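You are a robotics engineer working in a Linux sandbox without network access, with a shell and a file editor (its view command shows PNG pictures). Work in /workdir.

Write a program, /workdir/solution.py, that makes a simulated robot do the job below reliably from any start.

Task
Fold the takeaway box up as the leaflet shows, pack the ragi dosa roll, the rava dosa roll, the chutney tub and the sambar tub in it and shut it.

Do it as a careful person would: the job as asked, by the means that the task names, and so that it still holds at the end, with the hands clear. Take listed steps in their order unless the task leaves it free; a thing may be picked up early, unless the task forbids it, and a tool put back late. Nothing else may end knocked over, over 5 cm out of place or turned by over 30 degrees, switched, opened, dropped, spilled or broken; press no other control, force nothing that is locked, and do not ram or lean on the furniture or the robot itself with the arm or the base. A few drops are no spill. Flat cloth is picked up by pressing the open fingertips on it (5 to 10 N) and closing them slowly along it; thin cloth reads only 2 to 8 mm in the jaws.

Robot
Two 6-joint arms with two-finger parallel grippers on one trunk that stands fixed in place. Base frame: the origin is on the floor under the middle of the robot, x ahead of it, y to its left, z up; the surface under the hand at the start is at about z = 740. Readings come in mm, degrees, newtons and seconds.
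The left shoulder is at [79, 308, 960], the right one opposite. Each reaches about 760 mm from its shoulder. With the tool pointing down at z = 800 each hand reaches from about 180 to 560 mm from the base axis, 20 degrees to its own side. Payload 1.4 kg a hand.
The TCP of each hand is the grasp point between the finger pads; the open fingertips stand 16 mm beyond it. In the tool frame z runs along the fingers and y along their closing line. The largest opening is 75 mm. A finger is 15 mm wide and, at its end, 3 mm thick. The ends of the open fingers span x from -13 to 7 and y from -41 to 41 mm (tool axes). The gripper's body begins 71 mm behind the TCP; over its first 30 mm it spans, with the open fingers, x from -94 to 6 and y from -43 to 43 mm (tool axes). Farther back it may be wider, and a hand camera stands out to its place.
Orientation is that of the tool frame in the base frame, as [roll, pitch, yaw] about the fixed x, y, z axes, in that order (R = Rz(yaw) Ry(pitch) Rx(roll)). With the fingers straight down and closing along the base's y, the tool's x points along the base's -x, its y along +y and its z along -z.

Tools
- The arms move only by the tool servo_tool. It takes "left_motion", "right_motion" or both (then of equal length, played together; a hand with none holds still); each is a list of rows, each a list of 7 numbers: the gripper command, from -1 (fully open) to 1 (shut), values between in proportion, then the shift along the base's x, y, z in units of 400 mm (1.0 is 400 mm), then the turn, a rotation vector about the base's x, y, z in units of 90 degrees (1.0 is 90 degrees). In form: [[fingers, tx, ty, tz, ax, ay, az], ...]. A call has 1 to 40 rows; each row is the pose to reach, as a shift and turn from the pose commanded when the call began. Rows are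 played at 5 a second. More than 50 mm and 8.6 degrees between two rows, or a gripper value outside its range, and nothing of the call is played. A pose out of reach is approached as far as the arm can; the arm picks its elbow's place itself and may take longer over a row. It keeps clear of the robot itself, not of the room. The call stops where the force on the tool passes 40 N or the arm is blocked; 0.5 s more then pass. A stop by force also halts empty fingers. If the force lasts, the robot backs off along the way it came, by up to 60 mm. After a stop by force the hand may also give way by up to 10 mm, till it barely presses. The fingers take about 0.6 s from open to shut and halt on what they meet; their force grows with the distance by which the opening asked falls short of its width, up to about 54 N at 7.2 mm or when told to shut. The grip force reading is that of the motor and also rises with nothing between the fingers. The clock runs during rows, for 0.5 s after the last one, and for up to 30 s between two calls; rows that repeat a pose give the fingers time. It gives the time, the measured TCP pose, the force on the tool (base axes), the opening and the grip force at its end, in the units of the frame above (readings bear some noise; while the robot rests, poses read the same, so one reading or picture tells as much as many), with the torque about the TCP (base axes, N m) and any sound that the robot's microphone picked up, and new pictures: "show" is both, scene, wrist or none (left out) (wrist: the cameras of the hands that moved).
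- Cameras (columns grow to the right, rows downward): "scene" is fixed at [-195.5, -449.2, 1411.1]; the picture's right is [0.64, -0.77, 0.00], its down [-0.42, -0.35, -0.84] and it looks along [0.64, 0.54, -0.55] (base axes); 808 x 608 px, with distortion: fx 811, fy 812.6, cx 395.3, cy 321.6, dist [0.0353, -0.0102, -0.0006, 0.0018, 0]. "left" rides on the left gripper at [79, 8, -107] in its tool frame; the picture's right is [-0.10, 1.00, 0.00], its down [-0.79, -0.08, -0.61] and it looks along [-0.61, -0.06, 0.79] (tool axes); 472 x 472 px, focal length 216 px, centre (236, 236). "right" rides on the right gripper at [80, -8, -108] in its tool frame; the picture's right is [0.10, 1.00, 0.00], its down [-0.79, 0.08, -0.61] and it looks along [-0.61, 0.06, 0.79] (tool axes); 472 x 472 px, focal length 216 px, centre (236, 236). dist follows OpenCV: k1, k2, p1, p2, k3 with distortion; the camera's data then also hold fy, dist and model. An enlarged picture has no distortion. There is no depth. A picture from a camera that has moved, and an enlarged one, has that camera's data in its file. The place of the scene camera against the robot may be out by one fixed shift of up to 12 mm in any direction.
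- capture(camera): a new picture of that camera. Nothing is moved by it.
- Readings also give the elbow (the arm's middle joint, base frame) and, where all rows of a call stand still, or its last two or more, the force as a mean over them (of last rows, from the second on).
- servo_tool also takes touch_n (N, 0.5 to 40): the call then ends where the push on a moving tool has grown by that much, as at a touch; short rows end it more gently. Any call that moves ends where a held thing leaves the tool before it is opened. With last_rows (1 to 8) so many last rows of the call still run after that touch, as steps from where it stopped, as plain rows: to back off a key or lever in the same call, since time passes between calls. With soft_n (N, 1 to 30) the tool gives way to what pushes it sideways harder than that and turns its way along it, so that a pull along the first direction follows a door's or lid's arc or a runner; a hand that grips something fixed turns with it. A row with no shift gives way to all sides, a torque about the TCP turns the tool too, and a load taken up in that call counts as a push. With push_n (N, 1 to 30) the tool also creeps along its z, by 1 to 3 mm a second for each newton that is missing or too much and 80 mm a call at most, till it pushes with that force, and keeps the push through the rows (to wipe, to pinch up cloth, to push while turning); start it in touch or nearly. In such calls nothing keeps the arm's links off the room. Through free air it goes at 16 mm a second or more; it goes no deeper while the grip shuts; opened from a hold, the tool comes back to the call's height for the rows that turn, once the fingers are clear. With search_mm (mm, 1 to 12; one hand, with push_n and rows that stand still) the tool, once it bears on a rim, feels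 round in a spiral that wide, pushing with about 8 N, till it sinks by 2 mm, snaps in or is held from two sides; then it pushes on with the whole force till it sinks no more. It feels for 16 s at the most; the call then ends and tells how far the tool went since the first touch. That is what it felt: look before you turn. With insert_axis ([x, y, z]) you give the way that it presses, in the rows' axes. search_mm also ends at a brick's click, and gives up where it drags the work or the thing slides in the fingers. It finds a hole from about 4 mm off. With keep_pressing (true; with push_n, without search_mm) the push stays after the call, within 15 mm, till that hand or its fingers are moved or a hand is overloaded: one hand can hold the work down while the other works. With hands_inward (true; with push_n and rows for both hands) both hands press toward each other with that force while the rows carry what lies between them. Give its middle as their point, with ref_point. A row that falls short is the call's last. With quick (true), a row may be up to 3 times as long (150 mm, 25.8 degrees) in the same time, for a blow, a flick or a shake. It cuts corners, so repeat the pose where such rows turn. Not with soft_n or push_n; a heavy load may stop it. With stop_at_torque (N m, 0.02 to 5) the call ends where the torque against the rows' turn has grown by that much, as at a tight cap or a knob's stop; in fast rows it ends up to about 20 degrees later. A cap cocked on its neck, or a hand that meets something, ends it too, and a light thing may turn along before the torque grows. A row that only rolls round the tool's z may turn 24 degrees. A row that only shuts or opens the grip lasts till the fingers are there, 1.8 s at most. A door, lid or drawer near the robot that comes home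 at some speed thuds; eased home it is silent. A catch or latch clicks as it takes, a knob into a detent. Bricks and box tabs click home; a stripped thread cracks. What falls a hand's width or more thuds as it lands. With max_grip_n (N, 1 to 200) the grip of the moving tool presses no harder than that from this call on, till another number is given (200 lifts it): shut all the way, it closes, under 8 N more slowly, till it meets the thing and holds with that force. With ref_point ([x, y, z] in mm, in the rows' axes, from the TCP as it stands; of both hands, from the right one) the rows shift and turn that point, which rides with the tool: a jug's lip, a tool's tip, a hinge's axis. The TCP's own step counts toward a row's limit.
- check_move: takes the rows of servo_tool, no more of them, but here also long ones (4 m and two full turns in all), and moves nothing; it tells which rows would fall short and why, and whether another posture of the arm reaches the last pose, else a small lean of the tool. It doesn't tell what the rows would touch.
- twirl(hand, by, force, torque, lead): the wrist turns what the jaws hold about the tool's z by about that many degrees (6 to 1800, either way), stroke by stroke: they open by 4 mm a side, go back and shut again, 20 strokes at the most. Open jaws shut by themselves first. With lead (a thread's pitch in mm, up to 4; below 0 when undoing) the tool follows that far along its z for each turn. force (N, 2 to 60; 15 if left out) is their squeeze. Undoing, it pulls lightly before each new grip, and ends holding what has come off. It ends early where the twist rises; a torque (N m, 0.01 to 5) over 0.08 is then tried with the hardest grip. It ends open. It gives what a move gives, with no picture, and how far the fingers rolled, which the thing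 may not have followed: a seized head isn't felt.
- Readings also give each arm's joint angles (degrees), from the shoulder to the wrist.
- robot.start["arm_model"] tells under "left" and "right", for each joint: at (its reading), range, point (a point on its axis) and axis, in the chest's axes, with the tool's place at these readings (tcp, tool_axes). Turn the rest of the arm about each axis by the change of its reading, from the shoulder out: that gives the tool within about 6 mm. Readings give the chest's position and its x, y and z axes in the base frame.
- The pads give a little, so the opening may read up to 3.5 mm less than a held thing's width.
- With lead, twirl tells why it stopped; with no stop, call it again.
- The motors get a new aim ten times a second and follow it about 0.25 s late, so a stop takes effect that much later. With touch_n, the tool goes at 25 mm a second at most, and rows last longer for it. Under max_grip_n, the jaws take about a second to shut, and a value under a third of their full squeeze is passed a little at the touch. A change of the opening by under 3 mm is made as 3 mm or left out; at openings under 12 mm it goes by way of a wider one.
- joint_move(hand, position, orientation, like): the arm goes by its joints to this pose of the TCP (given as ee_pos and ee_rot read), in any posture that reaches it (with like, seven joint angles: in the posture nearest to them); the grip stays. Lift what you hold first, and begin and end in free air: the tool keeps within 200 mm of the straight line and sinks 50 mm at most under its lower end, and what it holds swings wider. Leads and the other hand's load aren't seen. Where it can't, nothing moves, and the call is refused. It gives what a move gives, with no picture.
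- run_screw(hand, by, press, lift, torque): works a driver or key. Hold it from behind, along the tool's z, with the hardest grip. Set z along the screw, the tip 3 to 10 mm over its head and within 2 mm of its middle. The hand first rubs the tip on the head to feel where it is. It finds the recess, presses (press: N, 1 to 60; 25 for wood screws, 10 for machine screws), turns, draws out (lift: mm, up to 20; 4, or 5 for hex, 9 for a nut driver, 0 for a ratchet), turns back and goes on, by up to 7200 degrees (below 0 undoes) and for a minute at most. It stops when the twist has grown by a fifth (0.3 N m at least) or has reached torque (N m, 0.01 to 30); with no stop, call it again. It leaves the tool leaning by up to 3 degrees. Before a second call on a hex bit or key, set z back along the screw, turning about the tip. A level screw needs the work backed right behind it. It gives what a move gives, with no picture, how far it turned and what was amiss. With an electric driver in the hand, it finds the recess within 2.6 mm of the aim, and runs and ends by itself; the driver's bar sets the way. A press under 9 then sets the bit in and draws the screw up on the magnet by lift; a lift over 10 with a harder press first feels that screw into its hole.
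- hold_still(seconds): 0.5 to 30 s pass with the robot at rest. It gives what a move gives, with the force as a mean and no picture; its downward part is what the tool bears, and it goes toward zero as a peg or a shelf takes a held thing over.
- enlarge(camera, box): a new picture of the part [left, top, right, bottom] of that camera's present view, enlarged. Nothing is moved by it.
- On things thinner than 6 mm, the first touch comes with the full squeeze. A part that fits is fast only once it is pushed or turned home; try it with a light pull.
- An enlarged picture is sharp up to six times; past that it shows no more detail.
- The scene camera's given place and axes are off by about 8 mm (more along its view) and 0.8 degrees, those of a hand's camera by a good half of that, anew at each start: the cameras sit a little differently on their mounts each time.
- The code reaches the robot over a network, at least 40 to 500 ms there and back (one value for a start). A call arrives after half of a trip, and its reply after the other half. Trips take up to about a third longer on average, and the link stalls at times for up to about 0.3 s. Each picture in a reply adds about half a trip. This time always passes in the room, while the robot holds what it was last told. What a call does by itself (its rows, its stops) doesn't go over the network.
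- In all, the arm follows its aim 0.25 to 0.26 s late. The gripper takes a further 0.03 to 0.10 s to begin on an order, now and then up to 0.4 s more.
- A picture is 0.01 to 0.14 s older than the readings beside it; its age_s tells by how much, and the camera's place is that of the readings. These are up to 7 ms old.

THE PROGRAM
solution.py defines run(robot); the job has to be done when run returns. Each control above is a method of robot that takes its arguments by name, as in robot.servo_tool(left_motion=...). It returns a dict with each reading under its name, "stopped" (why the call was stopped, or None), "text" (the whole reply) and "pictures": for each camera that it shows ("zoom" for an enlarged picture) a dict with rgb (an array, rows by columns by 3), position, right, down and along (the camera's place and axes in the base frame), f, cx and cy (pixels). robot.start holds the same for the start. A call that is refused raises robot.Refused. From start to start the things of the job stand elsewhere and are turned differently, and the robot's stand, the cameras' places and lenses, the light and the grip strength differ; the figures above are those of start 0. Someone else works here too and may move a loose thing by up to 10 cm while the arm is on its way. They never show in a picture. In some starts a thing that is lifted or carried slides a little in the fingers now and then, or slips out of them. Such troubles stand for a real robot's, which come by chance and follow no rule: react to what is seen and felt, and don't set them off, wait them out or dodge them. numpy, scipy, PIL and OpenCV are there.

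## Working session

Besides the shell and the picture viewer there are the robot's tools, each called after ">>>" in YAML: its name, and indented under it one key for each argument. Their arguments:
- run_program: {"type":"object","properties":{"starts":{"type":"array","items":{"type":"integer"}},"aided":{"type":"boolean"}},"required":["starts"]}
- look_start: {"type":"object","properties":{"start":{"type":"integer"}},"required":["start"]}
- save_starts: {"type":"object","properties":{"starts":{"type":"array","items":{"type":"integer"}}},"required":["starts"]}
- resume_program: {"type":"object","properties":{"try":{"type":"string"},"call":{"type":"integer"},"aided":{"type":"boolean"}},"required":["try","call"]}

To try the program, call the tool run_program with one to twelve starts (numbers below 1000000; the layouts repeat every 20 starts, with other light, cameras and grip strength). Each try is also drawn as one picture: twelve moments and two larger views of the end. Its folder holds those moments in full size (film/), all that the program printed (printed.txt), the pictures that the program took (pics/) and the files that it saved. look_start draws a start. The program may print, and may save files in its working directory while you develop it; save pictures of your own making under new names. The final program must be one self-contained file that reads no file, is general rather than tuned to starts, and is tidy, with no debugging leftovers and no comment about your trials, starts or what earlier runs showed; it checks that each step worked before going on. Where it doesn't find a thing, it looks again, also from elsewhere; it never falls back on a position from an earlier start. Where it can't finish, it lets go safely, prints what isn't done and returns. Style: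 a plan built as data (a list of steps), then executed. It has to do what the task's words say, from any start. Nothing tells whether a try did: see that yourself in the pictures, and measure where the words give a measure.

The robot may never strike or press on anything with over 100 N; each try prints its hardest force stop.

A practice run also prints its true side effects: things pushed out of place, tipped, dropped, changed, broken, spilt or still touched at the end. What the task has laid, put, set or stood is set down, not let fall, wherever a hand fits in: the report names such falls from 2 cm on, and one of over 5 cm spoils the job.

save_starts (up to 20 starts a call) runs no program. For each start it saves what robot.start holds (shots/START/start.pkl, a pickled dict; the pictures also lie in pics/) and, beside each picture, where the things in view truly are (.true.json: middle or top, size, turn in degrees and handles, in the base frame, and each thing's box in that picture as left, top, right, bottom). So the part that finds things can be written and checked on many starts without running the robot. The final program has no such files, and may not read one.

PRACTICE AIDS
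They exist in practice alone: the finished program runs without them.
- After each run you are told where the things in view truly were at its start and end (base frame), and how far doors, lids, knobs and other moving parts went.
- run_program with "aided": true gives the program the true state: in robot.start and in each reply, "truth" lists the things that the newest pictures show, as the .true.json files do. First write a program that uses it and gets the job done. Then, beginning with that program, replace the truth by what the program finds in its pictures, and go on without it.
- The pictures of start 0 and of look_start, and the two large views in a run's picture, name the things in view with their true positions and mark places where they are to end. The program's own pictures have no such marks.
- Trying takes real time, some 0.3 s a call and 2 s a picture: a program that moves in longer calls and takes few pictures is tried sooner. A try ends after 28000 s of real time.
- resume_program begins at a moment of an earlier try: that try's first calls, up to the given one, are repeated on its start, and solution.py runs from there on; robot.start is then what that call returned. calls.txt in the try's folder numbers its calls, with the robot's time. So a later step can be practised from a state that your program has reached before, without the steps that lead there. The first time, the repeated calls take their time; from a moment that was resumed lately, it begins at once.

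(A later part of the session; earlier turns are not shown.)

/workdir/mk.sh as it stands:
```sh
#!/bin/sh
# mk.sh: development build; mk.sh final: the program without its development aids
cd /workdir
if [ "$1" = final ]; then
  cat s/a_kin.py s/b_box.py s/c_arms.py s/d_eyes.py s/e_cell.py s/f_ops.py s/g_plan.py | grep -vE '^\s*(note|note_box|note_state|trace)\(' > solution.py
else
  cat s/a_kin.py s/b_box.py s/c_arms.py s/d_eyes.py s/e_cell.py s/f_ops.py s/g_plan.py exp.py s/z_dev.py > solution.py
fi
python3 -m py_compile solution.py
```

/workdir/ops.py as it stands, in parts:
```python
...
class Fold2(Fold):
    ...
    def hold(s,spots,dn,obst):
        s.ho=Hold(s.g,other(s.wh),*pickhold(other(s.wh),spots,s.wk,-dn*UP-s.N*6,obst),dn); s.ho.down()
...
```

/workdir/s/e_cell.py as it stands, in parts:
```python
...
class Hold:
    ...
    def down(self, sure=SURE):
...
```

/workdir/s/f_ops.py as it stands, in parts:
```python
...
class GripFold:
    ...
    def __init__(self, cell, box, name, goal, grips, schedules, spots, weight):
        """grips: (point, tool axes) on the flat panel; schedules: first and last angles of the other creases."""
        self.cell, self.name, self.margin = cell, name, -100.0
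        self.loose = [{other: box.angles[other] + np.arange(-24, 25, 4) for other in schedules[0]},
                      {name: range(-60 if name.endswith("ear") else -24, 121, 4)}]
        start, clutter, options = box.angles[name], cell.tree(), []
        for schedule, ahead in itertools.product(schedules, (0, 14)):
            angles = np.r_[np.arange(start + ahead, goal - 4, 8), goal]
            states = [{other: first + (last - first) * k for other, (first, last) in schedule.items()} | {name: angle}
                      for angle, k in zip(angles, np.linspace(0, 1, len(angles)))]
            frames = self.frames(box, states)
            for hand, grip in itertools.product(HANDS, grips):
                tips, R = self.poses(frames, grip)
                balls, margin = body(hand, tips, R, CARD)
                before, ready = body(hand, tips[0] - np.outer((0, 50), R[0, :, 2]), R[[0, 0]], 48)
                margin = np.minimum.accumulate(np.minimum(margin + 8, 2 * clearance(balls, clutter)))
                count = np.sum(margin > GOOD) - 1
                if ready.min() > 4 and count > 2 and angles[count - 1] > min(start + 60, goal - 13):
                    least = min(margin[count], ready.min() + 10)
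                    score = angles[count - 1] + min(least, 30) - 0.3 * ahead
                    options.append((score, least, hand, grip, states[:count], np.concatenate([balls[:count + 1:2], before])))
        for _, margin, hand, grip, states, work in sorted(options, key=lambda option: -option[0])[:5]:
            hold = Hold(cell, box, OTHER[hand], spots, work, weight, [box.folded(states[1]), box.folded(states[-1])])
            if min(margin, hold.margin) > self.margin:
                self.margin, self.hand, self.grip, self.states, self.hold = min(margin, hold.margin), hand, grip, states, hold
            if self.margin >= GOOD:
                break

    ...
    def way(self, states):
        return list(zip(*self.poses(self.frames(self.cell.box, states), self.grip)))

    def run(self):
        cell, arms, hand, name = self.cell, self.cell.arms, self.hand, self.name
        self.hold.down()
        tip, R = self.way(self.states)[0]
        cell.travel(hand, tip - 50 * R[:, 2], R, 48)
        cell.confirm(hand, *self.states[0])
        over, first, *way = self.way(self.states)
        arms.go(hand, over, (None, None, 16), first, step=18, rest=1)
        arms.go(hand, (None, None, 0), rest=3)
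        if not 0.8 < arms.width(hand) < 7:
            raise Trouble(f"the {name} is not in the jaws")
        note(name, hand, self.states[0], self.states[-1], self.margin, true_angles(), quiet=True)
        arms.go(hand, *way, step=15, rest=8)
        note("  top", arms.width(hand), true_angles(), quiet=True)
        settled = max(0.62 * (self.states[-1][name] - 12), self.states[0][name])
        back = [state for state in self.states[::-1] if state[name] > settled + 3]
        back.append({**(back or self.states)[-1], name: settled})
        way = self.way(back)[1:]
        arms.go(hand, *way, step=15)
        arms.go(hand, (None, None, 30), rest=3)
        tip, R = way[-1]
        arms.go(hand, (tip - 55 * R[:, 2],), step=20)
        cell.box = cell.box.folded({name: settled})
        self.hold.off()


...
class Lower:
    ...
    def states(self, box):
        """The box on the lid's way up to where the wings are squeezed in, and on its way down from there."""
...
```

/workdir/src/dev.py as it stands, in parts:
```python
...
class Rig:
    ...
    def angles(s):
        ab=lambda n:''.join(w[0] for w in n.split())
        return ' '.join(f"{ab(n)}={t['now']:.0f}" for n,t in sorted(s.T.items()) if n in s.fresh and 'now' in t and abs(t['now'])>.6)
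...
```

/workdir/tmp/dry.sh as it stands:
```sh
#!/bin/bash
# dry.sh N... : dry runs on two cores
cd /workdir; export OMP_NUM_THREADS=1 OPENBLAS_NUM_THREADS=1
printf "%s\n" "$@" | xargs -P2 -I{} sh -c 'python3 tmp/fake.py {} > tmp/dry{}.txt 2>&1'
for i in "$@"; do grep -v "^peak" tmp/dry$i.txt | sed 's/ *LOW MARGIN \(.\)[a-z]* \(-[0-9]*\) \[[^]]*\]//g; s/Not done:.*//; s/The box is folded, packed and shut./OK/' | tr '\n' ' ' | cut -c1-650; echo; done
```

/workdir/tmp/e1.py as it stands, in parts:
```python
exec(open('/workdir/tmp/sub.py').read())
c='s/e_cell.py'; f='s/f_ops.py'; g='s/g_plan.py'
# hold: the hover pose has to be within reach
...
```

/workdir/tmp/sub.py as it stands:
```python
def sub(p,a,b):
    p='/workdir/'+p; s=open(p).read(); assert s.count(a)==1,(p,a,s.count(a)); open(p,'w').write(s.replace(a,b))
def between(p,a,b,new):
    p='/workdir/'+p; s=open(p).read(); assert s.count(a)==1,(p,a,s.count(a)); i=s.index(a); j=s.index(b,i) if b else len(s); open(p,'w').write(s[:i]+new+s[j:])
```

>>> resume_program:
  try: "086_start115"
  call: 556
  aided: true

```text
start 115: the program ran to its end; ended at 1139 s after 58 calls; force stops 0; side effects: parcel roll broken; picture: runs/105_start115/film.png
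truly, at the start (base frame, mm): takeaway box middle [303.0, 106.0, 741.0], turned -169.0 degrees; ragi dosa roll middle [453.0, -520.0, 756.0], turned 41.0 degrees; takeaway box inside top [303.0, 104.0, 743.0], turned -169.0 degrees; rava dosa roll middle [500.0, -482.0, 756.0], turned 38.0 degrees; chutney tub middle [419.0, 357.0, 754.0], turned 10.0 degrees; sambar tub middle [637.0, 362.0, 754.0], turned -13.0 degrees; takeaway box lid middle [350.0, -130.0, 741.0], turned to 0.0 degrees (shut 90.0, open 0.0); takeaway box lid flap middle [372.0, -242.0, 741.0], turned to 0.0 degrees (shut 90.0, open 0.0); takeaway box left side middle [419.0, 129.0, 741.0], turned to 0.0 degrees (shut 90.0, open 0.0); takeaway box left front ear middle [394.0, 249.0, 741.0], turned to -0.0 degrees (shut 90.0, open 0.0); takeaway box front wall middle [279.0, 227.0, 741.0], turned to -0.0 degrees (shut 90.0, open 0.0); takeaway box right lid wing middle [245.0, -155.0, 741.0], turned to 0.0 degrees (shut 90.0, open 0.0); takeaway box wall top middle [273.0, 256.0, 741.0], turned to -0.0 degrees (shut 90.0, open 0.0); takeaway box left lid wing middle [457.0, -113.0, 741.0], turned to 0.0 degrees (shut 90.0, open 0.0); takeaway box inner wall middle [267.0, 285.0, 741.0], turned to -0.0 degrees (shut 90.0, open 0.0); takeaway box back wall middle [327.0, -15.0, 741.0], turned to -0.0 degrees (shut 90.0, open 0.0)
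truly, at the end (base frame, mm): takeaway box middle [363.0, 1.0, 741.0], turned -82.0 degrees; ragi dosa roll middle [372.0, -53.0, 755.0], turned 98.0 degrees; rava dosa roll middle [499.0, -484.0, 756.0], turned 38.0 degrees; chutney tub middle [418.0, 357.0, 754.0], turned 10.0 degrees; sambar tub middle [637.0, 362.0, 754.0], turned -13.0 degrees; steel dosa platter middle [477.0, -501.0, 744.0], turned 39.0 degrees; takeaway box left side middle [350.0, 91.0, 768.0], turned to 90.3 degrees (shut 90.0, open 0.0); takeaway box left lid wing middle [489.0, 111.0, 876.0], turned to 78.4 degrees (shut 90.0, open 0.0); takeaway box left back ear middle [448.0, 75.0, 768.0], turned to 87.1 degrees (shut 90.0, open 0.0); takeaway box right side middle [376.0, -90.0, 768.0], turned to 89.7 degrees (shut 90.0, open 0.0); takeaway box right lid wing middle [515.0, -70.0, 876.0], turned to 76.5 degrees (shut 90.0, open 0.0); takeaway box wall top middle [270.0, -13.0, 794.0], turned to 90.8 degrees (shut 90.0, open 0.0); takeaway box front wall middle [267.0, -13.0, 768.0], turned to 89.5 degrees (shut 90.0, open 0.0); takeaway box right back ear middle [464.0, -48.0, 768.0], turned to 89.4 degrees (shut 90.0, open 0.0); takeaway box lid middle [521.0, 23.0, 867.0], turned to 28.8 degrees (shut 90.0, open 0.0); takeaway box lid flap middle [530.0, 25.0, 969.0], turned to 64.9 degrees (shut 90.0, open 0.0)
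truly, parts that move: takeaway box lid turns from 90 (shut) to 0 (open) degrees: 0 at the start, 0 to 28.8 on the way, 28.8 at the end; takeaway box lid flap turns from 90 (shut) to 0 (open) degrees: 0 at the start, 0 to 64.9 on the way, 64.9 at the end; takeaway box left side turns from 90 (shut) to 0 (open) degrees: 0 at the start, 0 to 90.3 on the way, 90.3 at the end; takeaway box left front ear turns from 90 (shut) to 0 (open) degrees: -0 at the start, -0 to -0 on the way, -0 at the end; takeaway box front wall turns from 90 (shut) to 0 (open) degrees: -0 at the start, -0 to 89.5 on the way, 89.5 at the end; takeaway box right lid wing turns from 90 (shut) to 0 (open) degrees: 0 at the start, 0 to 76.5 on the way, 76.5 at the end; takeaway box wall top turns from 90 (shut) to 0 (open) degrees: -0 at the start, -0 to 90.8 on the way, 90.8 at the end; takeaway box left lid wing turns from 90 (shut) to 0 (open) degrees: 0 at the start, 0 to 78.4 on the way, 78.4 at the end
30.3 27 stops 0 w0 [38.  38.  38.4 39.  39. ] w [28.7 29.1 29.1 29.4 30.  30.3 30.6] f [0.  0.  0.2 1.2 1.9 2.7 2.8]
29.4/2.7 30.0/1.4 29.6/0.8 29.1/0.0 | 29.6/1.3/1.7 29.1/1.8/1.6 30.4/0.7/1.6 29.6/0.8/2.1 30.0/1.2/1.8 30.0/1.2/2.2 30.0/0.0/2.1 29.1/0.1/1.6 29.1/0.1/1.6 29.1/0.1/1.7 30.0/0.2/1.6 29.1/0.0/1.6 29.1/0.1/1.6 29.1/0.0/1.6
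probe 23.9 4.2
```

```bash
cd /workdir; : > exp.py
python3 - <<'E'
import sys; sys.path.insert(0,'tmp')
from sub import sub
p='s/f_ops.py'
sub(p,'''        self.loose = [{other: box.angles[other] + np.arange(-24, 25, 4) for other in schedules[0]},
                      {name: range(-60 if name.endswith("ear") else -24, 121, 4)}]
        start, clutter''','''        self.loose = [{other: box.angles[other] + np.arange(-24, 25, 4) for other in schedules[0]}]
        start, clutter''')
sub(p,'''        cell, arms, hand, name = self.cell, self.cell.arms, self.hand, self.name
        self.hold.down()
        tip, R = self.way(self.states)[0]''','''        cell, arms, hand, name = self.cell, self.cell.arms, self.hand, self.name
        settled = max(0.62 * (self.states[-1][name] - 12), self.states[0][name])
        self.loose.append({name: np.arange(-60 if name.endswith("ear") else -24, min(settled + 23, 121), 4)})
        self.hold.down()
        tip, R = self.way(self.states)[0]''')
sub(p,'''        settled = max(0.62 * (self.states[-1][name] - 12), self.states[0][name])
        back = [''','''        back = [''')
E
grep -n "def find_again" -A42 s/d_eyes.py; grep -n "def scan" -A22 s/d_eyes.py; grep -h "  top" runs/08[456]_start*/detail.txt | awk '{print $4}' | sort -n | uniq -c
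```

```text
285:def find_again(guesses, views, loose):
286-    """The box as the pictures show it, from guesses of its place and its creases, the likeliest first."""
287-    slack = {**dict.fromkeys(NAMES, 2.0), **{name: 10.0 for group in loose for name in group}}
288-    found = []
289-    for guess, sliding in [(guesses[0], False)] + [(guess, True) for guess in guesses]:
290-        for view in views:
291-            view.shift(-view.error)
292-        box = scan(slide(guess, views) if sliding else guess, views, loose)
293-        box = scan(refine(slide(box, views) if sliding else box, views, (14, 10, 7, 5), slack), views, loose)
294-        box = refine(box, views, (8, 5, 4, 3), slack)
295-        found.append((likeness(box, views), box))
296-        if all(fits(box, view) > 0.8 for view in views):
297-            break
298-    return refine(max(found, key=lambda pair: pair[0])[1], views, (4, 3, 3), slack)
299-
300-
301-# The table as seen from above.
302-GRAIN = 4.0
303-FARTHEST = 760.0  # nothing of the job is sought beyond the arms' reach
304-GRID = np.stack(np.meshgrid(np.arange(60, 960, GRAIN), np.arange(-760, 760, GRAIN), indexing="ij"), axis=-1)
305-
306-
307-def from_above(views, layer, height):
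308-    """A colour layer of the pictures, laid on a level plane; near pictures count most."""
309-    points, total, weight = np.dstack([GRID, np.full(GRID.shape[:2], height)]), 0, 1e-3
310-    for view in views:
311-        pixels, depth = view.project(points)
312-        share = sample(view.clear, pixels) * (depth > 0) * (300 / norm(points - view.eye)) ** 4
313-        total, weight = total + share * sample(layer(view).astype(np.float32), pixels), weight + share
314-    return (total / weight).astype(np.float32)
315-
316-
317-def stencil(reach, shape):
318-    """A function of a thing's own (u, v), drawn at the grid's grain."""
319-    line = GRAIN * np.arange(-(reach // GRAIN), reach // GRAIN + 1)
320-    return shape(*np.meshgrid(line, line, indexing="ij")).astype(np.float32)
321-
322-
323-def match(pairs, yaws, taken=()):
324-    """The (x, y, yaw), away from places that are taken, at which all these stencils lie best on their maps, and how well."""
325-    best, allowed = (-np.inf, None), np.all([GRID[..., 0] < FARTHEST] + [norm(GRID - place) > 27 for place in taken], axis=0)
326-    for yaw in yaws:
327-        score = allowed
276:def scan(box, views, loose):
277-    """Try the loose creases at all their angles. loose: groups of {crease: angles} that are tried together."""
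278-    for group in loose:
279-        options = [box] + [box.folded(dict(zip(group, angles))) for angles in itertools.product(*group.values())]
280-        options[1:] = sorted(options[1:], key=lambda box: -overlap(box, views))[:60]
281-        box = options[np.argmax([likeness(option, views) + 6 * (option is box) for option in options])]
282-    return box
283-
284-
285-def find_again(guesses, views, loose):
286-    """The box as the pictures show it, from guesses of its place and its creases, the likeliest first."""
287-    slack = {**dict.fromkeys(NAMES, 2.0), **{name: 10.0 for group in loose for name in group}}
288-    found = []
289-    for guess, sliding in [(guesses[0], False)] + [(guess, True) for guess in guesses]:
290-        for view in views:
291-            view.shift(-view.error)
292-        box = scan(slide(guess, views) if sliding else guess, views, loose)
293-        box = scan(refine(slide(box, views) if sliding else box, views, (14, 10, 7, 5), slack), views, loose)
294-        box = refine(box, views, (8, 5, 4, 3), slack)
295-        found.append((likeness(box, views), box))
296-        if all(fits(box, view) > 0.8 for view in views):
297-            break
298-    return refine(max(found, key=lambda pair: pair[0])[1], views, (4, 3, 3), slack)
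    344 2
     10 3
      1 4
```

```bash
cd /workdir; ./mk.sh; tmp/dry.sh 0 19
```

```text
== 0 rs 24 ->370,100,157 | rs 18 | ls 14 ->350,100,160 |rfe 30 | lfe 25 | lfe 30 |lbe 22 | lbe 24 | rbe 16 ->390,240,180 | rbe 17 ->390,100,150 | fw 25 ->350,-20,160 | fw 29 | fw 29 | fw 29 | fw 29 | fw 29 | fw 29 | fw 29 | bw 16 ->370,200,170 | llw 14 ->365,0,280 | rlw 15 ->365,40,260 | lf 18 | rdr 25 | rdr 28 | ct 38 | st 30 | l 20 ->365,0,268 | l 18 | OK    calls 806 cpu 50 

== 19 rs 18 ->390,100,174 | rs 17 | ls 16 ->350,80,170 |lfe 32 | lbe 30 | rfe 27 | rfe 30 | rbe 16 ->390,60,180 | rbe 25 | fw 30 | fw 30 | fw 30 | fw 30 | fw 30 | fw 30 | fw 30 | fw 30 | bw 20 | rlw 14 ->365,0,260 | llw 14 ->365,-40,280 | lf 18 |rdr 25 | rdr 18 ->365,0,260 | ct 47 | st 30 | l 20 ->365,0,268 | l 18 | OK    calls 771 cpu 49 
```

>>> run_program:
  starts: [140,141,143,145,146,148,150,151,154,155,156,159]
  aided: true

```text
start 140: the program ran to its end; ended at 1767 s after 1062 calls; force stops 2, the hardest at 42 N; side effects: none; picture: runs/106_start140/film.png
truly, at the start (base frame, mm): takeaway box middle [418.0, 252.0, 741.0], turned 159.0 degrees; ragi dosa roll middle [458.0, -244.0, 756.0], turned 6.0 degrees; takeaway box inside top [417.0, 251.0, 743.0], turned 159.0 degrees; rava dosa roll middle [518.0, -239.0, 756.0], turned 3.0 degrees; chutney tub middle [290.0, 537.0, 754.0], turned 5.0 degrees; sambar tub middle [439.0, 530.0, 754.0], turned 143.0 degrees; steel dosa platter middle [488.0, -241.0, 744.0], turned 4.0 degrees; takeaway box right front ear middle [353.0, 410.0, 741.0], turned to -0.0 degrees (shut 90.0, open 0.0); takeaway box lid flap middle [288.0, -78.0, 741.0], turned to 0.0 degrees (shut 90.0, open 0.0); takeaway box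 inner wall middle [485.0, 422.0, 741.0], turned to -0.0 degrees (shut 90.0, open 0.0); takeaway box right side middle [308.0, 296.0, 741.0], turned to 0.0 degrees (shut 90.0, open 0.0); takeaway box wall top middle [474.0, 395.0, 741.0], turned to -0.0 degrees (shut 90.0, open 0.0); takeaway box front wall middle [463.0, 367.0, 741.0], turned to -0.0 degrees (shut 90.0, open 0.0); takeaway box left lid wing middle [429.0, -15.0, 741.0], turned to 0.0 degrees (shut 90.0, open 0.0); takeaway box lid middle [330.0, 28.0, 741.0], turned to 0.0 degrees (shut 90.0, open 0.0)
truly, at the end (base frame, mm): takeaway box middle [350.0, 21.0, 741.0], turned 161.0 degrees; ragi dosa roll middle [458.0, -244.0, 756.0], turned 6.0 degrees; takeaway box inside top [350.0, 20.0, 743.0], turned 161.0 degrees; rava dosa roll middle [518.0, -239.0, 756.0], turned 3.0 degrees; chutney tub middle [290.0, 537.0, 754.0], turned 5.0 degrees; sambar tub middle [439.0, 530.0, 754.0], turned 143.0 degrees; takeaway box lid flap middle [236.0, -314.0, 742.0], turned to 0.0 degrees (shut 90.0, open 0.0); takeaway box left lid wing middle [374.0, -245.0, 742.0], turned to 0.0 degrees (shut 90.0, open 0.0); takeaway box lid middle [273.0, -207.0, 741.0], turned to -0.0 degrees (shut 90.0, open 0.0); steel dosa platter middle [488.0, -241.0, 744.0], turned 4.0 degrees; takeaway box wall top middle [396.0, 156.0, 772.0], turned to 52.3 degrees (shut 90.0, open 0.0); takeaway box inner wall middle [391.0, 141.0, 796.0], turned to 46.2 degrees (shut 90.0, open 0.0); takeaway box right lid wing middle [169.0, -176.0, 742.0], turned to 0.1 degrees (shut 90.0, open 0.0); takeaway box right front ear middle [321.0, 130.0, 769.0], turned to 89.7 degrees (shut 90.0, open 0.0); takeaway box front wall middle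 [389.0, 135.0, 755.0], turned to 31.0 degrees (shut 90.0, open 0.0); takeaway box back wall middle [311.0, -95.0, 741.0], turned to 0.0 degrees (shut 90.0, open 0.0)
truly, parts that move: takeaway box right front ear turns from 90 (shut) to 0 (open) degrees: -0 at the start, -78.8 to 162.3 on the way, 89.7 at the end; takeaway box lid flap turns from 90 (shut) to 0 (open) degrees: 0 at the start, 0 to 0 on the way, 0 at the end; takeaway box inner wall turns from 90 (shut) to 0 (open) degrees: -0 at the start, -0 to 110.7 on the way, 46.2 at the end; takeaway box right side turns from 90 (shut) to 0 (open) degrees: 0 at the start, 0 to 162.1 on the way, 88.4 at the end; takeaway box wall top turns from 90 (shut) to 0 (open) degrees: -0 at the start, -0 to 99.2 on the way, 52.3 at the end; takeaway box front wall turns from 90 (shut) to 0 (open) degrees: -0 at the start, -0 to 90.5 on the way, 31 at the end; takeaway box left lid wing turns from 90 (shut) to 0 (open) degrees: 0 at the start, 0 to 0.1 on the way, 0 at the end; takeaway box lid turns from 90 (shut) to 0 (open) degrees: 0 at the start, -0.3 to 0 on the way, -0 at the end
154s rs 91 (90) | 252s ls 91 (90) | 310s rfe 87 (90) | 365s lbe 74 (74) | 417s lfe 6 (5) | 476s lfe 87 (89) | 524s lbe 77 (77) | 580s lbe 81 (81) | 668s lbe 92 (93) | 745s rbe 44 (44) | 818s rbe 91 (89) | front wall: stopped in row 2 (right hand): the force on the tool passed its limit at 40 N (the readings are from after the stop); the commanded pose is now the measured one
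948s fw 51 (52) | 1061s fw 23 (27) | 1178s fw 24 (29) | 1314s fw 29 (31) | 1428s fw 27 (31) | front wall: stopped in row 1 (left hand): the force on the tool passed its limit at 42 N (the readings are from after the stop); the commanded pose is now the measured one
1536s fw 33 (36) | 1650s fw 26 (28) | 1767s fw 29 (31) | Stopped, as it did not come out as it should. Not done: roll the front wall over the ears; raise the back wall and the lid; fold the lid's wings; fold the lid's flap; pack the ragi dosa roll; pack the rava dosa roll; pack the chutney tub; pack the sambar tub; lower the lid, wings inside; shut the lid, flap inside

start 141: the program ran to its end; ended at 1572 s after 730 calls; force stops 0; side effects: none; picture: runs/106_start141/film.png
truly, at the start (base frame, mm): takeaway box middle [394.0, -75.0, 741.0], turned 168.0 degrees; ragi dosa roll middle [465.0, -486.0, 756.0], turned -59.0 degrees; takeaway box inside top [394.0, -77.0, 743.0], turned 168.0 degrees; rava dosa roll middle [494.0, -539.0, 756.0], turned -62.0 degrees; chutney tub middle [604.0, 433.0, 754.0], turned -16.0 degrees; sambar tub middle [348.0, 245.0, 754.0], turned -173.0 degrees; takeaway box back wall middle [369.0, -196.0, 741.0], turned to -0.0 degrees (shut 90.0, open 0.0); takeaway box lid middle [344.0, -311.0, 741.0], turned to 0.0 degrees (shut 90.0, open 0.0); takeaway box right back ear middle [253.0, -171.0, 741.0], turned to 0.0 degrees (shut 90.0, open 0.0); takeaway box right lid wing middle [238.0, -292.0, 741.0], turned to 0.0 degrees (shut 90.0, open 0.0); takeaway box right front ear middle [304.0, 69.0, 741.0], turned to -0.0 degrees (shut 90.0, open 0.0); takeaway box left lid wing middle [449.0, -337.0, 741.0], turned to 0.0 degrees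 (shut 90.0, open 0.0); takeaway box left back ear middle [484.0, -219.0, 741.0], turned to 0.0 degrees (shut 90.0, open 0.0); takeaway box lid flap middle [321.0, -422.0, 741.0], turned to 0.0 degrees (shut 90.0, open 0.0); takeaway box right side middle [278.0, -51.0, 741.0], turned to 0.0 degrees (shut 90.0, open 0.0); takeaway box front wall middle [419.0, 46.0, 741.0], turned to -0.0 degrees (shut 90.0, open 0.0)
truly, at the end (base frame, mm): takeaway box middle [372.0, 1.0, 741.0], turned -90.0 degrees; steel dosa platter middle [480.0, -512.0, 744.0], turned -61.0 degrees; takeaway box right side middle [373.0, -91.0, 768.0], turned to 89.9 degrees (shut 90.0, open 0.0); takeaway box right lid wing middle [376.0, -87.0, 771.0], turned to 88.1 degrees (shut 90.0, open 0.0); takeaway box left side middle [372.0, 92.0, 768.0], turned to 90.2 degrees (shut 90.0, open 0.0); takeaway box left lid wing middle [375.0, 88.0, 771.0], turned to 88.1 degrees (shut 90.0, open 0.0); takeaway box wall top middle [279.0, 0.0, 795.0], turned to 89.0 degrees (shut 90.0, open 0.0); takeaway box lid middle [378.0, 1.0, 792.0], turned to 92.4 degrees (shut 90.0, open 0.0); takeaway box lid flap middle [287.0, 0.0, 768.0], turned to 87.6 degrees (shut 90.0, open 0.0); takeaway box inner wall middle [283.0, 0.0, 769.0], turned to 90.3 degrees (shut 90.0, open 0.0); takeaway box front wall middle [275.0, 0.0, 768.0], turned to 89.5 degrees (shut 90.0, open 0.0)
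truly, parts that move: takeaway box back wall turns from 90 (shut) to 0 (open) degrees: -0 at the start, -0.4 to 90.5 on the way, 88.9 at the end; takeaway box lid turns from 90 (shut) to 0 (open) degrees: 0 at the start, -1.5 to 92.4 on the way, 92.4 at the end; takeaway box right back ear turns from 90 (shut) to 0 (open) degrees: 0 at the start, -78.8 to 162.3 on the way, 89.6 at the end; takeaway box right lid wing turns from 90 (shut) to 0 (open) degrees: 0 at the start, 0 to 136.5 on the way, 88.1 at the end; takeaway box right front ear turns from 90 (shut) to 0 (open) degrees: -0 at the start, -78.8 to 161.7 on the way, 89.6 at the end; takeaway box left lid wing turns from 90 (shut) to 0 (open) degrees: 0 at the start, 0 to 128.2 on the way, 88.1 at the end; takeaway box left back ear turns from 90 (shut) to 0 (open) degrees: 0 at the start, -72.4 to 156.6 on the way, 89.6 at the end; takeaway box lid flap turns from 90 (shut) to 0 (open) degrees: 0 at the start, -28.7 to 116 on the way, 87.6 at the end
166s rs 91 (90) | 278s ls 90 (90) | 339s lbe 89 (88) | 390s rbe 10 (10) | 448s rbe 92 (92) | 508s lfe 92 (89) | 575s rfe 33 (32) | 630s rfe 93 (90) | 755s fw 88 (90) | 836s bw 44 (46) | 918s rlw 75 (75) | 998s llw 51 (50) | 1093s llw 73 (71) | 1157s lf 56 (56) | 1254s lf 67 (62) | 1314s rdr -2 | 1361s rdr -2 | 1418s ct -1 | 1464s st -0 | 1511s l 97 (65) | 1572s l 90 (92) | The box is folded, packed and shut.

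start 143: the program ran to its end; ended at 1489 s after 738 calls; force stops 0; side effects: parcel roll broken; picture: runs/106_start143/film.png
truly, at the start (base frame, mm): takeaway box middle [340.0, 75.0, 741.0], turned 151.0 degrees; ragi dosa roll middle [341.0, -335.0, 756.0], turned -50.0 degrees; takeaway box inside top [339.0, 74.0, 743.0], turned 151.0 degrees; rava dosa roll middle [378.0, -382.0, 756.0], turned -53.0 degrees; chutney tub middle [217.0, 432.0, 754.0], turned -82.0 degrees; sambar tub middle [522.0, 582.0, 754.0], turned 162.0 degrees; takeaway box front wall middle [400.0, 182.0, 741.0], turned to -0.0 degrees (shut 90.0, open 0.0); takeaway box right front ear middle [297.0, 240.0, 741.0], turned to -0.0 degrees (shut 90.0, open 0.0); takeaway box wall top middle [415.0, 208.0, 741.0], turned to -0.0 degrees (shut 90.0, open 0.0); takeaway box inner wall middle [429.0, 234.0, 741.0], turned to -0.0 degrees (shut 90.0, open 0.0); takeaway box right side middle [237.0, 133.0, 741.0], turned to 0.0 degrees (shut 90.0, open 0.0); takeaway box back wall middle [279.0, -32.0, 741.0], turned to -0.0 degrees (shut 90.0, open 0.0); takeaway box lid middle [221.0, -135.0, 741.0], turned to 0.0 degrees (shut 90.0, open 0.0); takeaway box left back ear middle [382.0, -90.0, 741.0], turned to 0.0 degrees (shut 90.0, open 0.0); takeaway box left front ear middle [503.0, 124.0, 741.0], turned to -0.0 degrees (shut 90.0, open 0.0); takeaway box left lid wing middle [314.0, -191.0, 741.0], turned to 0.0 degrees (shut 90.0, open 0.0)
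truly, at the end (base frame, mm): takeaway box inside top [365.0, 3.0, 743.0], turned -82.0 degrees; steel dosa platter middle [367.0, -362.0, 744.0], turned -56.0 degrees; takeaway box left side middle [351.0, 94.0, 768.0], turned to 90.5 degrees (shut 90.0, open 0.0); takeaway box left lid wing middle [354.0, 90.0, 771.0], turned to 88.1 degrees (shut 90.0, open 0.0); takeaway box right side middle [375.0, -88.0, 768.0], turned to 89.4 degrees (shut 90.0, open 0.0); takeaway box right lid wing middle [378.0, -83.0, 771.0], turned to 88.0 degrees (shut 90.0, open 0.0); takeaway box wall top middle [270.0, -9.0, 795.0], turned to 86.1 degrees (shut 90.0, open 0.0); takeaway box front wall middle [267.0, -10.0, 768.0], turned to 89.5 degrees (shut 90.0, open 0.0); takeaway box inner wall middle [274.0, -9.0, 769.0], turned to 93.1 degrees (shut 90.0, open 0.0); takeaway box lid flap middle [278.0, -8.0, 768.0], turned to 87.7 degrees (shut 90.0, open 0.0); takeaway box lid middle [369.0, 4.0, 792.0], turned to 92.3 degrees (shut 90.0, open 0.0); takeaway box back wall middle [459.0, 16.0, 768.0], turned to 89.1 degrees (shut 90.0, open 0.0)
truly, parts that move: takeaway box front wall turns from 90 (shut) to 0 (open) degrees: -0 at the start, -0 to 90.5 on the way, 89.5 at the end; takeaway box right front ear turns from 90 (shut) to 0 (open) degrees: -0 at the start, -73.4 to 162.6 on the way, 89.6 at the end; takeaway box wall top turns from 90 (shut) to 0 (open) degrees: -0 at the start, -0 to 98.2 on the way, 86.1 at the end; takeaway box inner wall turns from 90 (shut) to 0 (open) degrees: -0 at the start, -0 to 110.3 on the way, 93.1 at the end; takeaway box right side turns from 90 (shut) to 0 (open) degrees: 0 at the start, 0 to 160.9 on the way, 89.4 at the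 end; takeaway box back wall turns from 90 (shut) to 0 (open) degrees: -0 at the start, -0.6 to 90.5 on the way, 89.1 at the end; takeaway box lid turns from 90 (shut) to 0 (open) degrees: 0 at the start, -1.6 to 93.1 on the way, 92.3 at the end; takeaway box left back ear turns from 90 (shut) to 0 (open) degrees: 0 at the start, -78.8 to 159.5 on the way, 89.6 at the end
127s ls 89 (88) | 219s rs 90 (89) | 276s rfe 88 (90) | 331s lbe 79 (79) | 385s lbe 92 (91) | 463s lfe 85 (86) | 530s rbe 40 (41) | 582s rbe 91 (89) | 693s fw 88 (90) | 753s bw 45 (45) | 837s llw 47 (45) | 910s llw 79 (78) | 1000s rlw 77 (78) | 1055s lf 62 (59) | ragi dosa roll: stopped in row 4 (right hand): the held thing left the tool; the commanded pose is now the measured one
1108s rdr -1000 | 1146s rdr -8 | 1188s rdr -3 | 1265s ct -3 | 1309s st -4 | 1372s l 95 (65) | 1428s l 75 (78) | 1489s l 90 (92) | The box is folded, packed and shut.

start 145: the program ran to its end; ended at 1673 s after 810 calls; force stops 0; side effects: none; picture: runs/106_start145/film.png
truly, at the start (base frame, mm): takeaway box middle [407.0, 28.0, 741.0], turned 161.0 degrees; ragi dosa roll middle [550.0, -489.0, 756.0], turned -71.0 degrees; takeaway box inside top [406.0, 26.0, 743.0], turned 161.0 degrees; rava dosa roll middle [568.0, -547.0, 756.0], turned -74.0 degrees; chutney tub middle [325.0, 354.0, 754.0], turned 168.0 degrees; sambar tub middle [636.0, 238.0, 754.0], turned 30.0 degrees; takeaway box right side middle [295.0, 66.0, 741.0], turned to -0.0 degrees (shut 90.0, open 0.0); takeaway box right front ear middle [335.0, 182.0, 741.0], turned to 0.0 degrees (shut 90.0, open 0.0); takeaway box right back ear middle [255.0, -50.0, 742.0], turned to 0.0 degrees (shut 90.0, open 0.0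); takeaway box lid flap middle [290.0, -308.0, 741.0], turned to 0.0 degrees (shut 90.0, open 0.0); takeaway box front wall middle [447.0, 144.0, 741.0], turned to 0.0 degrees (shut 90.0, open 0.0); steel dosa platter middle [559.0, -518.0, 744.0], turned -73.0 degrees; takeaway box back wall middle [366.0, -89.0, 741.0], turned to -0.0 degrees (shut 90.0, open 0.0); takeaway box wall top middle [457.0, 172.0, 741.0], turned to 0.0 degrees (shut 90.0, open 0.0); takeaway box inner wall middle [466.0, 200.0, 741.0], turned to 0.0 degrees (shut 90.0, open 0.0); takeaway box right lid wing middle [224.0, -168.0, 741.0], turned to 0.0 degrees (shut 90.0, open 0.0)
truly, at the end (base frame, mm): takeaway box middle [366.0, 6.0, 741.0], turned -91.0 degrees; steel dosa platter middle [559.0, -518.0, 744.0], turned -73.0 degrees; takeaway box left side middle [368.0, 97.0, 768.0], turned to 89.8 degrees (shut 90.0, open 0.0); takeaway box left lid wing middle [369.0, 94.0, 772.0], turned to 88.1 degrees (shut 90.0, open 0.0); takeaway box right side middle [364.0, -86.0, 768.0], turned to 89.9 degrees (shut 90.0, open 0.0); takeaway box right lid wing middle [365.0, -82.0, 772.0], turned to 88.1 degrees (shut 90.0, open 0.0); takeaway box wall top middle [272.0, 8.0, 794.0], turned to 93.5 degrees (shut 90.0, open 0.0); takeaway box lid flap middle [279.0, 8.0, 769.0], turned to 89.4 degrees (shut 90.0, open 0.0); takeaway box inner wall middle [276.0, 8.0, 768.0], turned to 85.8 degrees (shut 90.0, open 0.0); takeaway box front wall middle [269.0, 8.0, 768.0], turned to 89.5 degrees (shut 90.0, open 0.0); takeaway box lid middle [370.0, 6.0, 793.0], turned to 90.8 degrees (shut 90.0, open 0.0)
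truly, parts that move: takeaway box right side turns from 90 (shut) to 0 (open) degrees: -0 at the start, -0 to 161.1 on the way, 89.9 at the end; takeaway box right front ear turns from 90 (shut) to 0 (open) degrees: 0 at the start, -75.8 to 162.3 on the way, 89.6 at the end; takeaway box right back ear turns from 90 (shut) to 0 (open) degrees: 0 at the start, -78.2 to 162.5 on the way, 89.9 at the end; takeaway box lid flap turns from 90 (shut) to 0 (open) degrees: 0 at the start, -28.3 to 112.5 on the way, 89.4 at the end; takeaway box front wall turns from 90 (shut) to 0 (open) degrees: 0 at the start, 0 to 90.5 on the way, 89.5 at the end; takeaway box back wall turns from 90 (shut) to 0 (open) degrees: -0 at the start, -3.1 to 90.5 on the way, 90.4 at the end; takeaway box wall top turns from 90 (shut) to 0 (open) degrees: 0 at the start, 0 to 98.1 on the way, 93.5 at the end; takeaway box inner wall turns from 90 (shut) to 0 (open) degrees: 0 at the start, 0 to 112.6 on the way, 85.8 at the end
128s rs 91 (90) | 230s ls 89 (90) | 304s lbe 88 (88) | 365s lfe 85 (88) | 414s rfe 20 (20) | 466s rfe 88 (89) | 517s rbe 35 (35) | 568s rbe 92 (90) | front wall: the finger jams against the front
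653s fw 3 (-0) | 755s fw 87 (90) | 817s bw 46 (45) | 899s llw 51 (50) | 972s llw 82 (82) | 1067s rlw 42 (42) | 1138s rlw 76 (76) | 1233s lf 59 (60) | 1334s lf 68 (64) | 1398s rdr -7 | rava dosa roll: the rava dosa roll is not where it was
1442s rdr -1000 | 1485s rdr -2 | 1529s ct -1 | 1570s st -2 | 1615s l 98 (66) | 1672s l 89 (91) | The box is folded, packed and shut.

start 146: the program ran to its end; ended at 1812 s after 815 calls; force stops 0; side effects: none; picture: runs/106_start146/film.png
truly, at the start (base frame, mm): takeaway box middle [321.0, 159.0, 741.0], turned 171.0 degrees; ragi dosa roll middle [362.0, -323.0, 756.0], turned 116.0 degrees; takeaway box inside top [321.0, 158.0, 743.0], turned 171.0 degrees; rava dosa roll middle [337.0, -268.0, 756.0], turned 113.0 degrees; chutney tub middle [481.0, 442.0, 754.0], turned -121.0 degrees; sambar tub middle [400.0, 592.0, 754.0], turned -62.0 degrees; takeaway box lid middle [285.0, -79.0, 741.0], turned to 0.0 degrees (shut 90.0, open 0.0); takeaway box back wall middle [303.0, 37.0, 741.0], turned to -0.0 degrees (shut 90.0, open 0.0); takeaway box right lid wing middle [178.0, -66.0, 741.0], turned to 0.0 degrees (shut 90.0, open 0.0); takeaway box right back ear middle [186.0, 56.0, 741.0], turned to 0.0 degrees (shut 90.0, open 0.0); takeaway box left lid wing middle [391.0, -99.0, 741.0], turned to 0.0 degrees (shut 90.0, open 0.0); takeaway box left back ear middle [419.0, 20.0, 741.0], turned to 0.0 degrees (shut 90.0, open 0.0); takeaway box lid flap middle [268.0, -191.0, 741.0], turned to 0.0 degrees (shut 90.0, open 0.0); takeaway box right side middle [205.0, 177.0, 741.0], turned to -0.0 degrees (shut 90.0, open 0.0); takeaway box left side middle [438.0, 141.0, 741.0],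 turned to 0.0 degrees (shut 90.0, open 0.0); takeaway box inner wall middle [349.0, 340.0, 741.0], turned to -0.0 degrees (shut 90.0, open 0.0)
truly, at the end (base frame, mm): takeaway box inside top [330.0, -15.0, 743.0], turned -91.0 degrees; steel dosa platter middle [352.0, -301.0, 744.0], turned 112.0 degrees; takeaway box right side middle [327.0, -106.0, 768.0], turned to 89.4 degrees (shut 90.0, open 0.0); takeaway box right lid wing middle [330.0, -102.0, 771.0], turned to 88.0 degrees (shut 90.0, open 0.0); takeaway box left side middle [330.0, 77.0, 768.0], turned to 90.4 degrees (shut 90.0, open 0.0); takeaway box left lid wing middle [332.0, 73.0, 771.0], turned to 88.1 degrees (shut 90.0, open 0.0); takeaway box lid middle [334.0, -15.0, 792.0], turned to 92.1 degrees (shut 90.0, open 0.0); takeaway box wall top middle [235.0, -13.0, 795.0], turned to 89.1 degrees (shut 90.0, open 0.0); takeaway box lid flap middle [242.0, -13.0, 767.0], turned to 88.0 degrees (shut 90.0, open 0.0); takeaway box inner wall middle [239.0, -13.0, 769.0], turned to 90.1 degrees (shut 90.0, open 0.0); takeaway box front wall middle [232.0, -13.0, 768.0], turned to 89.5 degrees (shut 90.0, open 0.0); leaflet middle [685.0, 240.0, 873.0], turned -75.0 degrees; takeaway box back wall middle [425.0, -16.0, 768.0], turned to 89.5 degrees (shut 90.0, open 0.0)
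truly, parts that move: takeaway box lid turns from 90 (shut) to 0 (open) degrees: 0 at the start, -1.6 to 92.1 on the way, 92.1 at the end; takeaway box back wall turns from 90 (shut) to 0 (open) degrees: -0 at the start, -3 to 90.5 on the way, 89.5 at the end; takeaway box right lid wing turns from 90 (shut) to 0 (open) degrees: 0 at the start, -1.8 to 131.2 on the way, 88 at the end; takeaway box right back ear turns from 90 (shut) to 0 (open) degrees: 0 at the start, -78.1 to 160.7 on the way, 89.9 at the end; takeaway box left lid wing turns from 90 (shut) to 0 (open) degrees: 0 at the start, -1.6 to 138.9 on the way, 88.1 at the end; takeaway box left back ear turns from 90 (shut) to 0 (open) degrees: 0 at the start, -78.9 to 156.1 on the way, 89.9 at the end; takeaway box lid flap turns from 90 (shut) to 0 (open) degrees: 0 at the start, -22 to 111.2 on the way, 88 at the end; takeaway box right side turns from 90 (shut) to 0 (open) degrees: -0 at the start, -0 to 161 on the way, 89.4 at the end
146s ls 91 (92) | 250s rs 91 (91) | 312s rfe 89 (90) | 372s lbe 78 (79) | 428s lbe 80 (80) | 497s lbe 90 (91) | 577s lfe 6 (5) | 640s lfe 90 (91) | 722s rbe 49 (49) | 773s rbe 63 (62) | 869s rbe 90 (89) | 1025s fw 88 (90) | 1094s bw 47 (46) | 1178s rlw 73 (72) | 1262s llw 47 (45) | 1339s llw 79 (78) | 1436s lf 58 (56) | 1516s lf 62 (62) | 1561s rdr -3 | 1604s rdr -3 | 1653s ct -2 | 1702s st -3 | 1751s l 96 (65) | 1812s l 90 (92) | The box is folded, packed and shut.

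start 148: the program ran to its end; ended at 1629 s after 802 calls; force stops 0; side effects: none; picture: runs/106_start148/film.png
truly, at the start (base frame, mm): takeaway box middle [393.0, 65.0, 741.0], turned 16.0 degrees; ragi dosa roll middle [433.0, -387.0, 756.0], turned 12.0 degrees; takeaway box inside top [393.0, 67.0, 743.0], turned 16.0 degrees; rava dosa roll middle [492.0, -377.0, 756.0], turned 9.0 degrees; chutney tub middle [346.0, 513.0, 754.0], turned -39.0 degrees; sambar tub middle [551.0, 339.0, 754.0], turned -77.0 degrees; takeaway box left front ear middle [314.0, -85.0, 741.0], turned to -0.0 degrees (shut 90.0, open 0.0); takeaway box front wall middle [428.0, -53.0, 741.0], turned to -0.0 degrees (shut 90.0, open 0.0); takeaway box wall top middle [436.0, -82.0, 741.0], turned to -0.0 degrees (shut 90.0, open 0.0); takeaway box left side middle [280.0, 32.0, 741.0], turned to 0.0 degrees (shut 90.0, open 0.0); takeaway box inner wall middle [444.0, -110.0, 741.0], turned to -0.0 degrees (shut 90.0, open 0.0); takeaway box lid flap middle [294.0, 406.0, 741.0], turned to 0.0 degrees (shut 90.0, open 0.0); takeaway box right front ear middle [541.0, -19.0, 741.0], turned to -0.0 degrees (shut 90.0, open 0.0); takeaway box lid middle [326.0, 297.0, 741.0], turned to 0.0 degrees (shut 90.0, open 0.0); takeaway box left back ear middle [246.0, 150.0, 741.0], turned to 0.0 degrees (shut 90.0, open 0.0); takeaway box left lid wing middle [221.0, 270.0, 741.0], turned to 0.0 degrees (shut 90.0, open 0.0)
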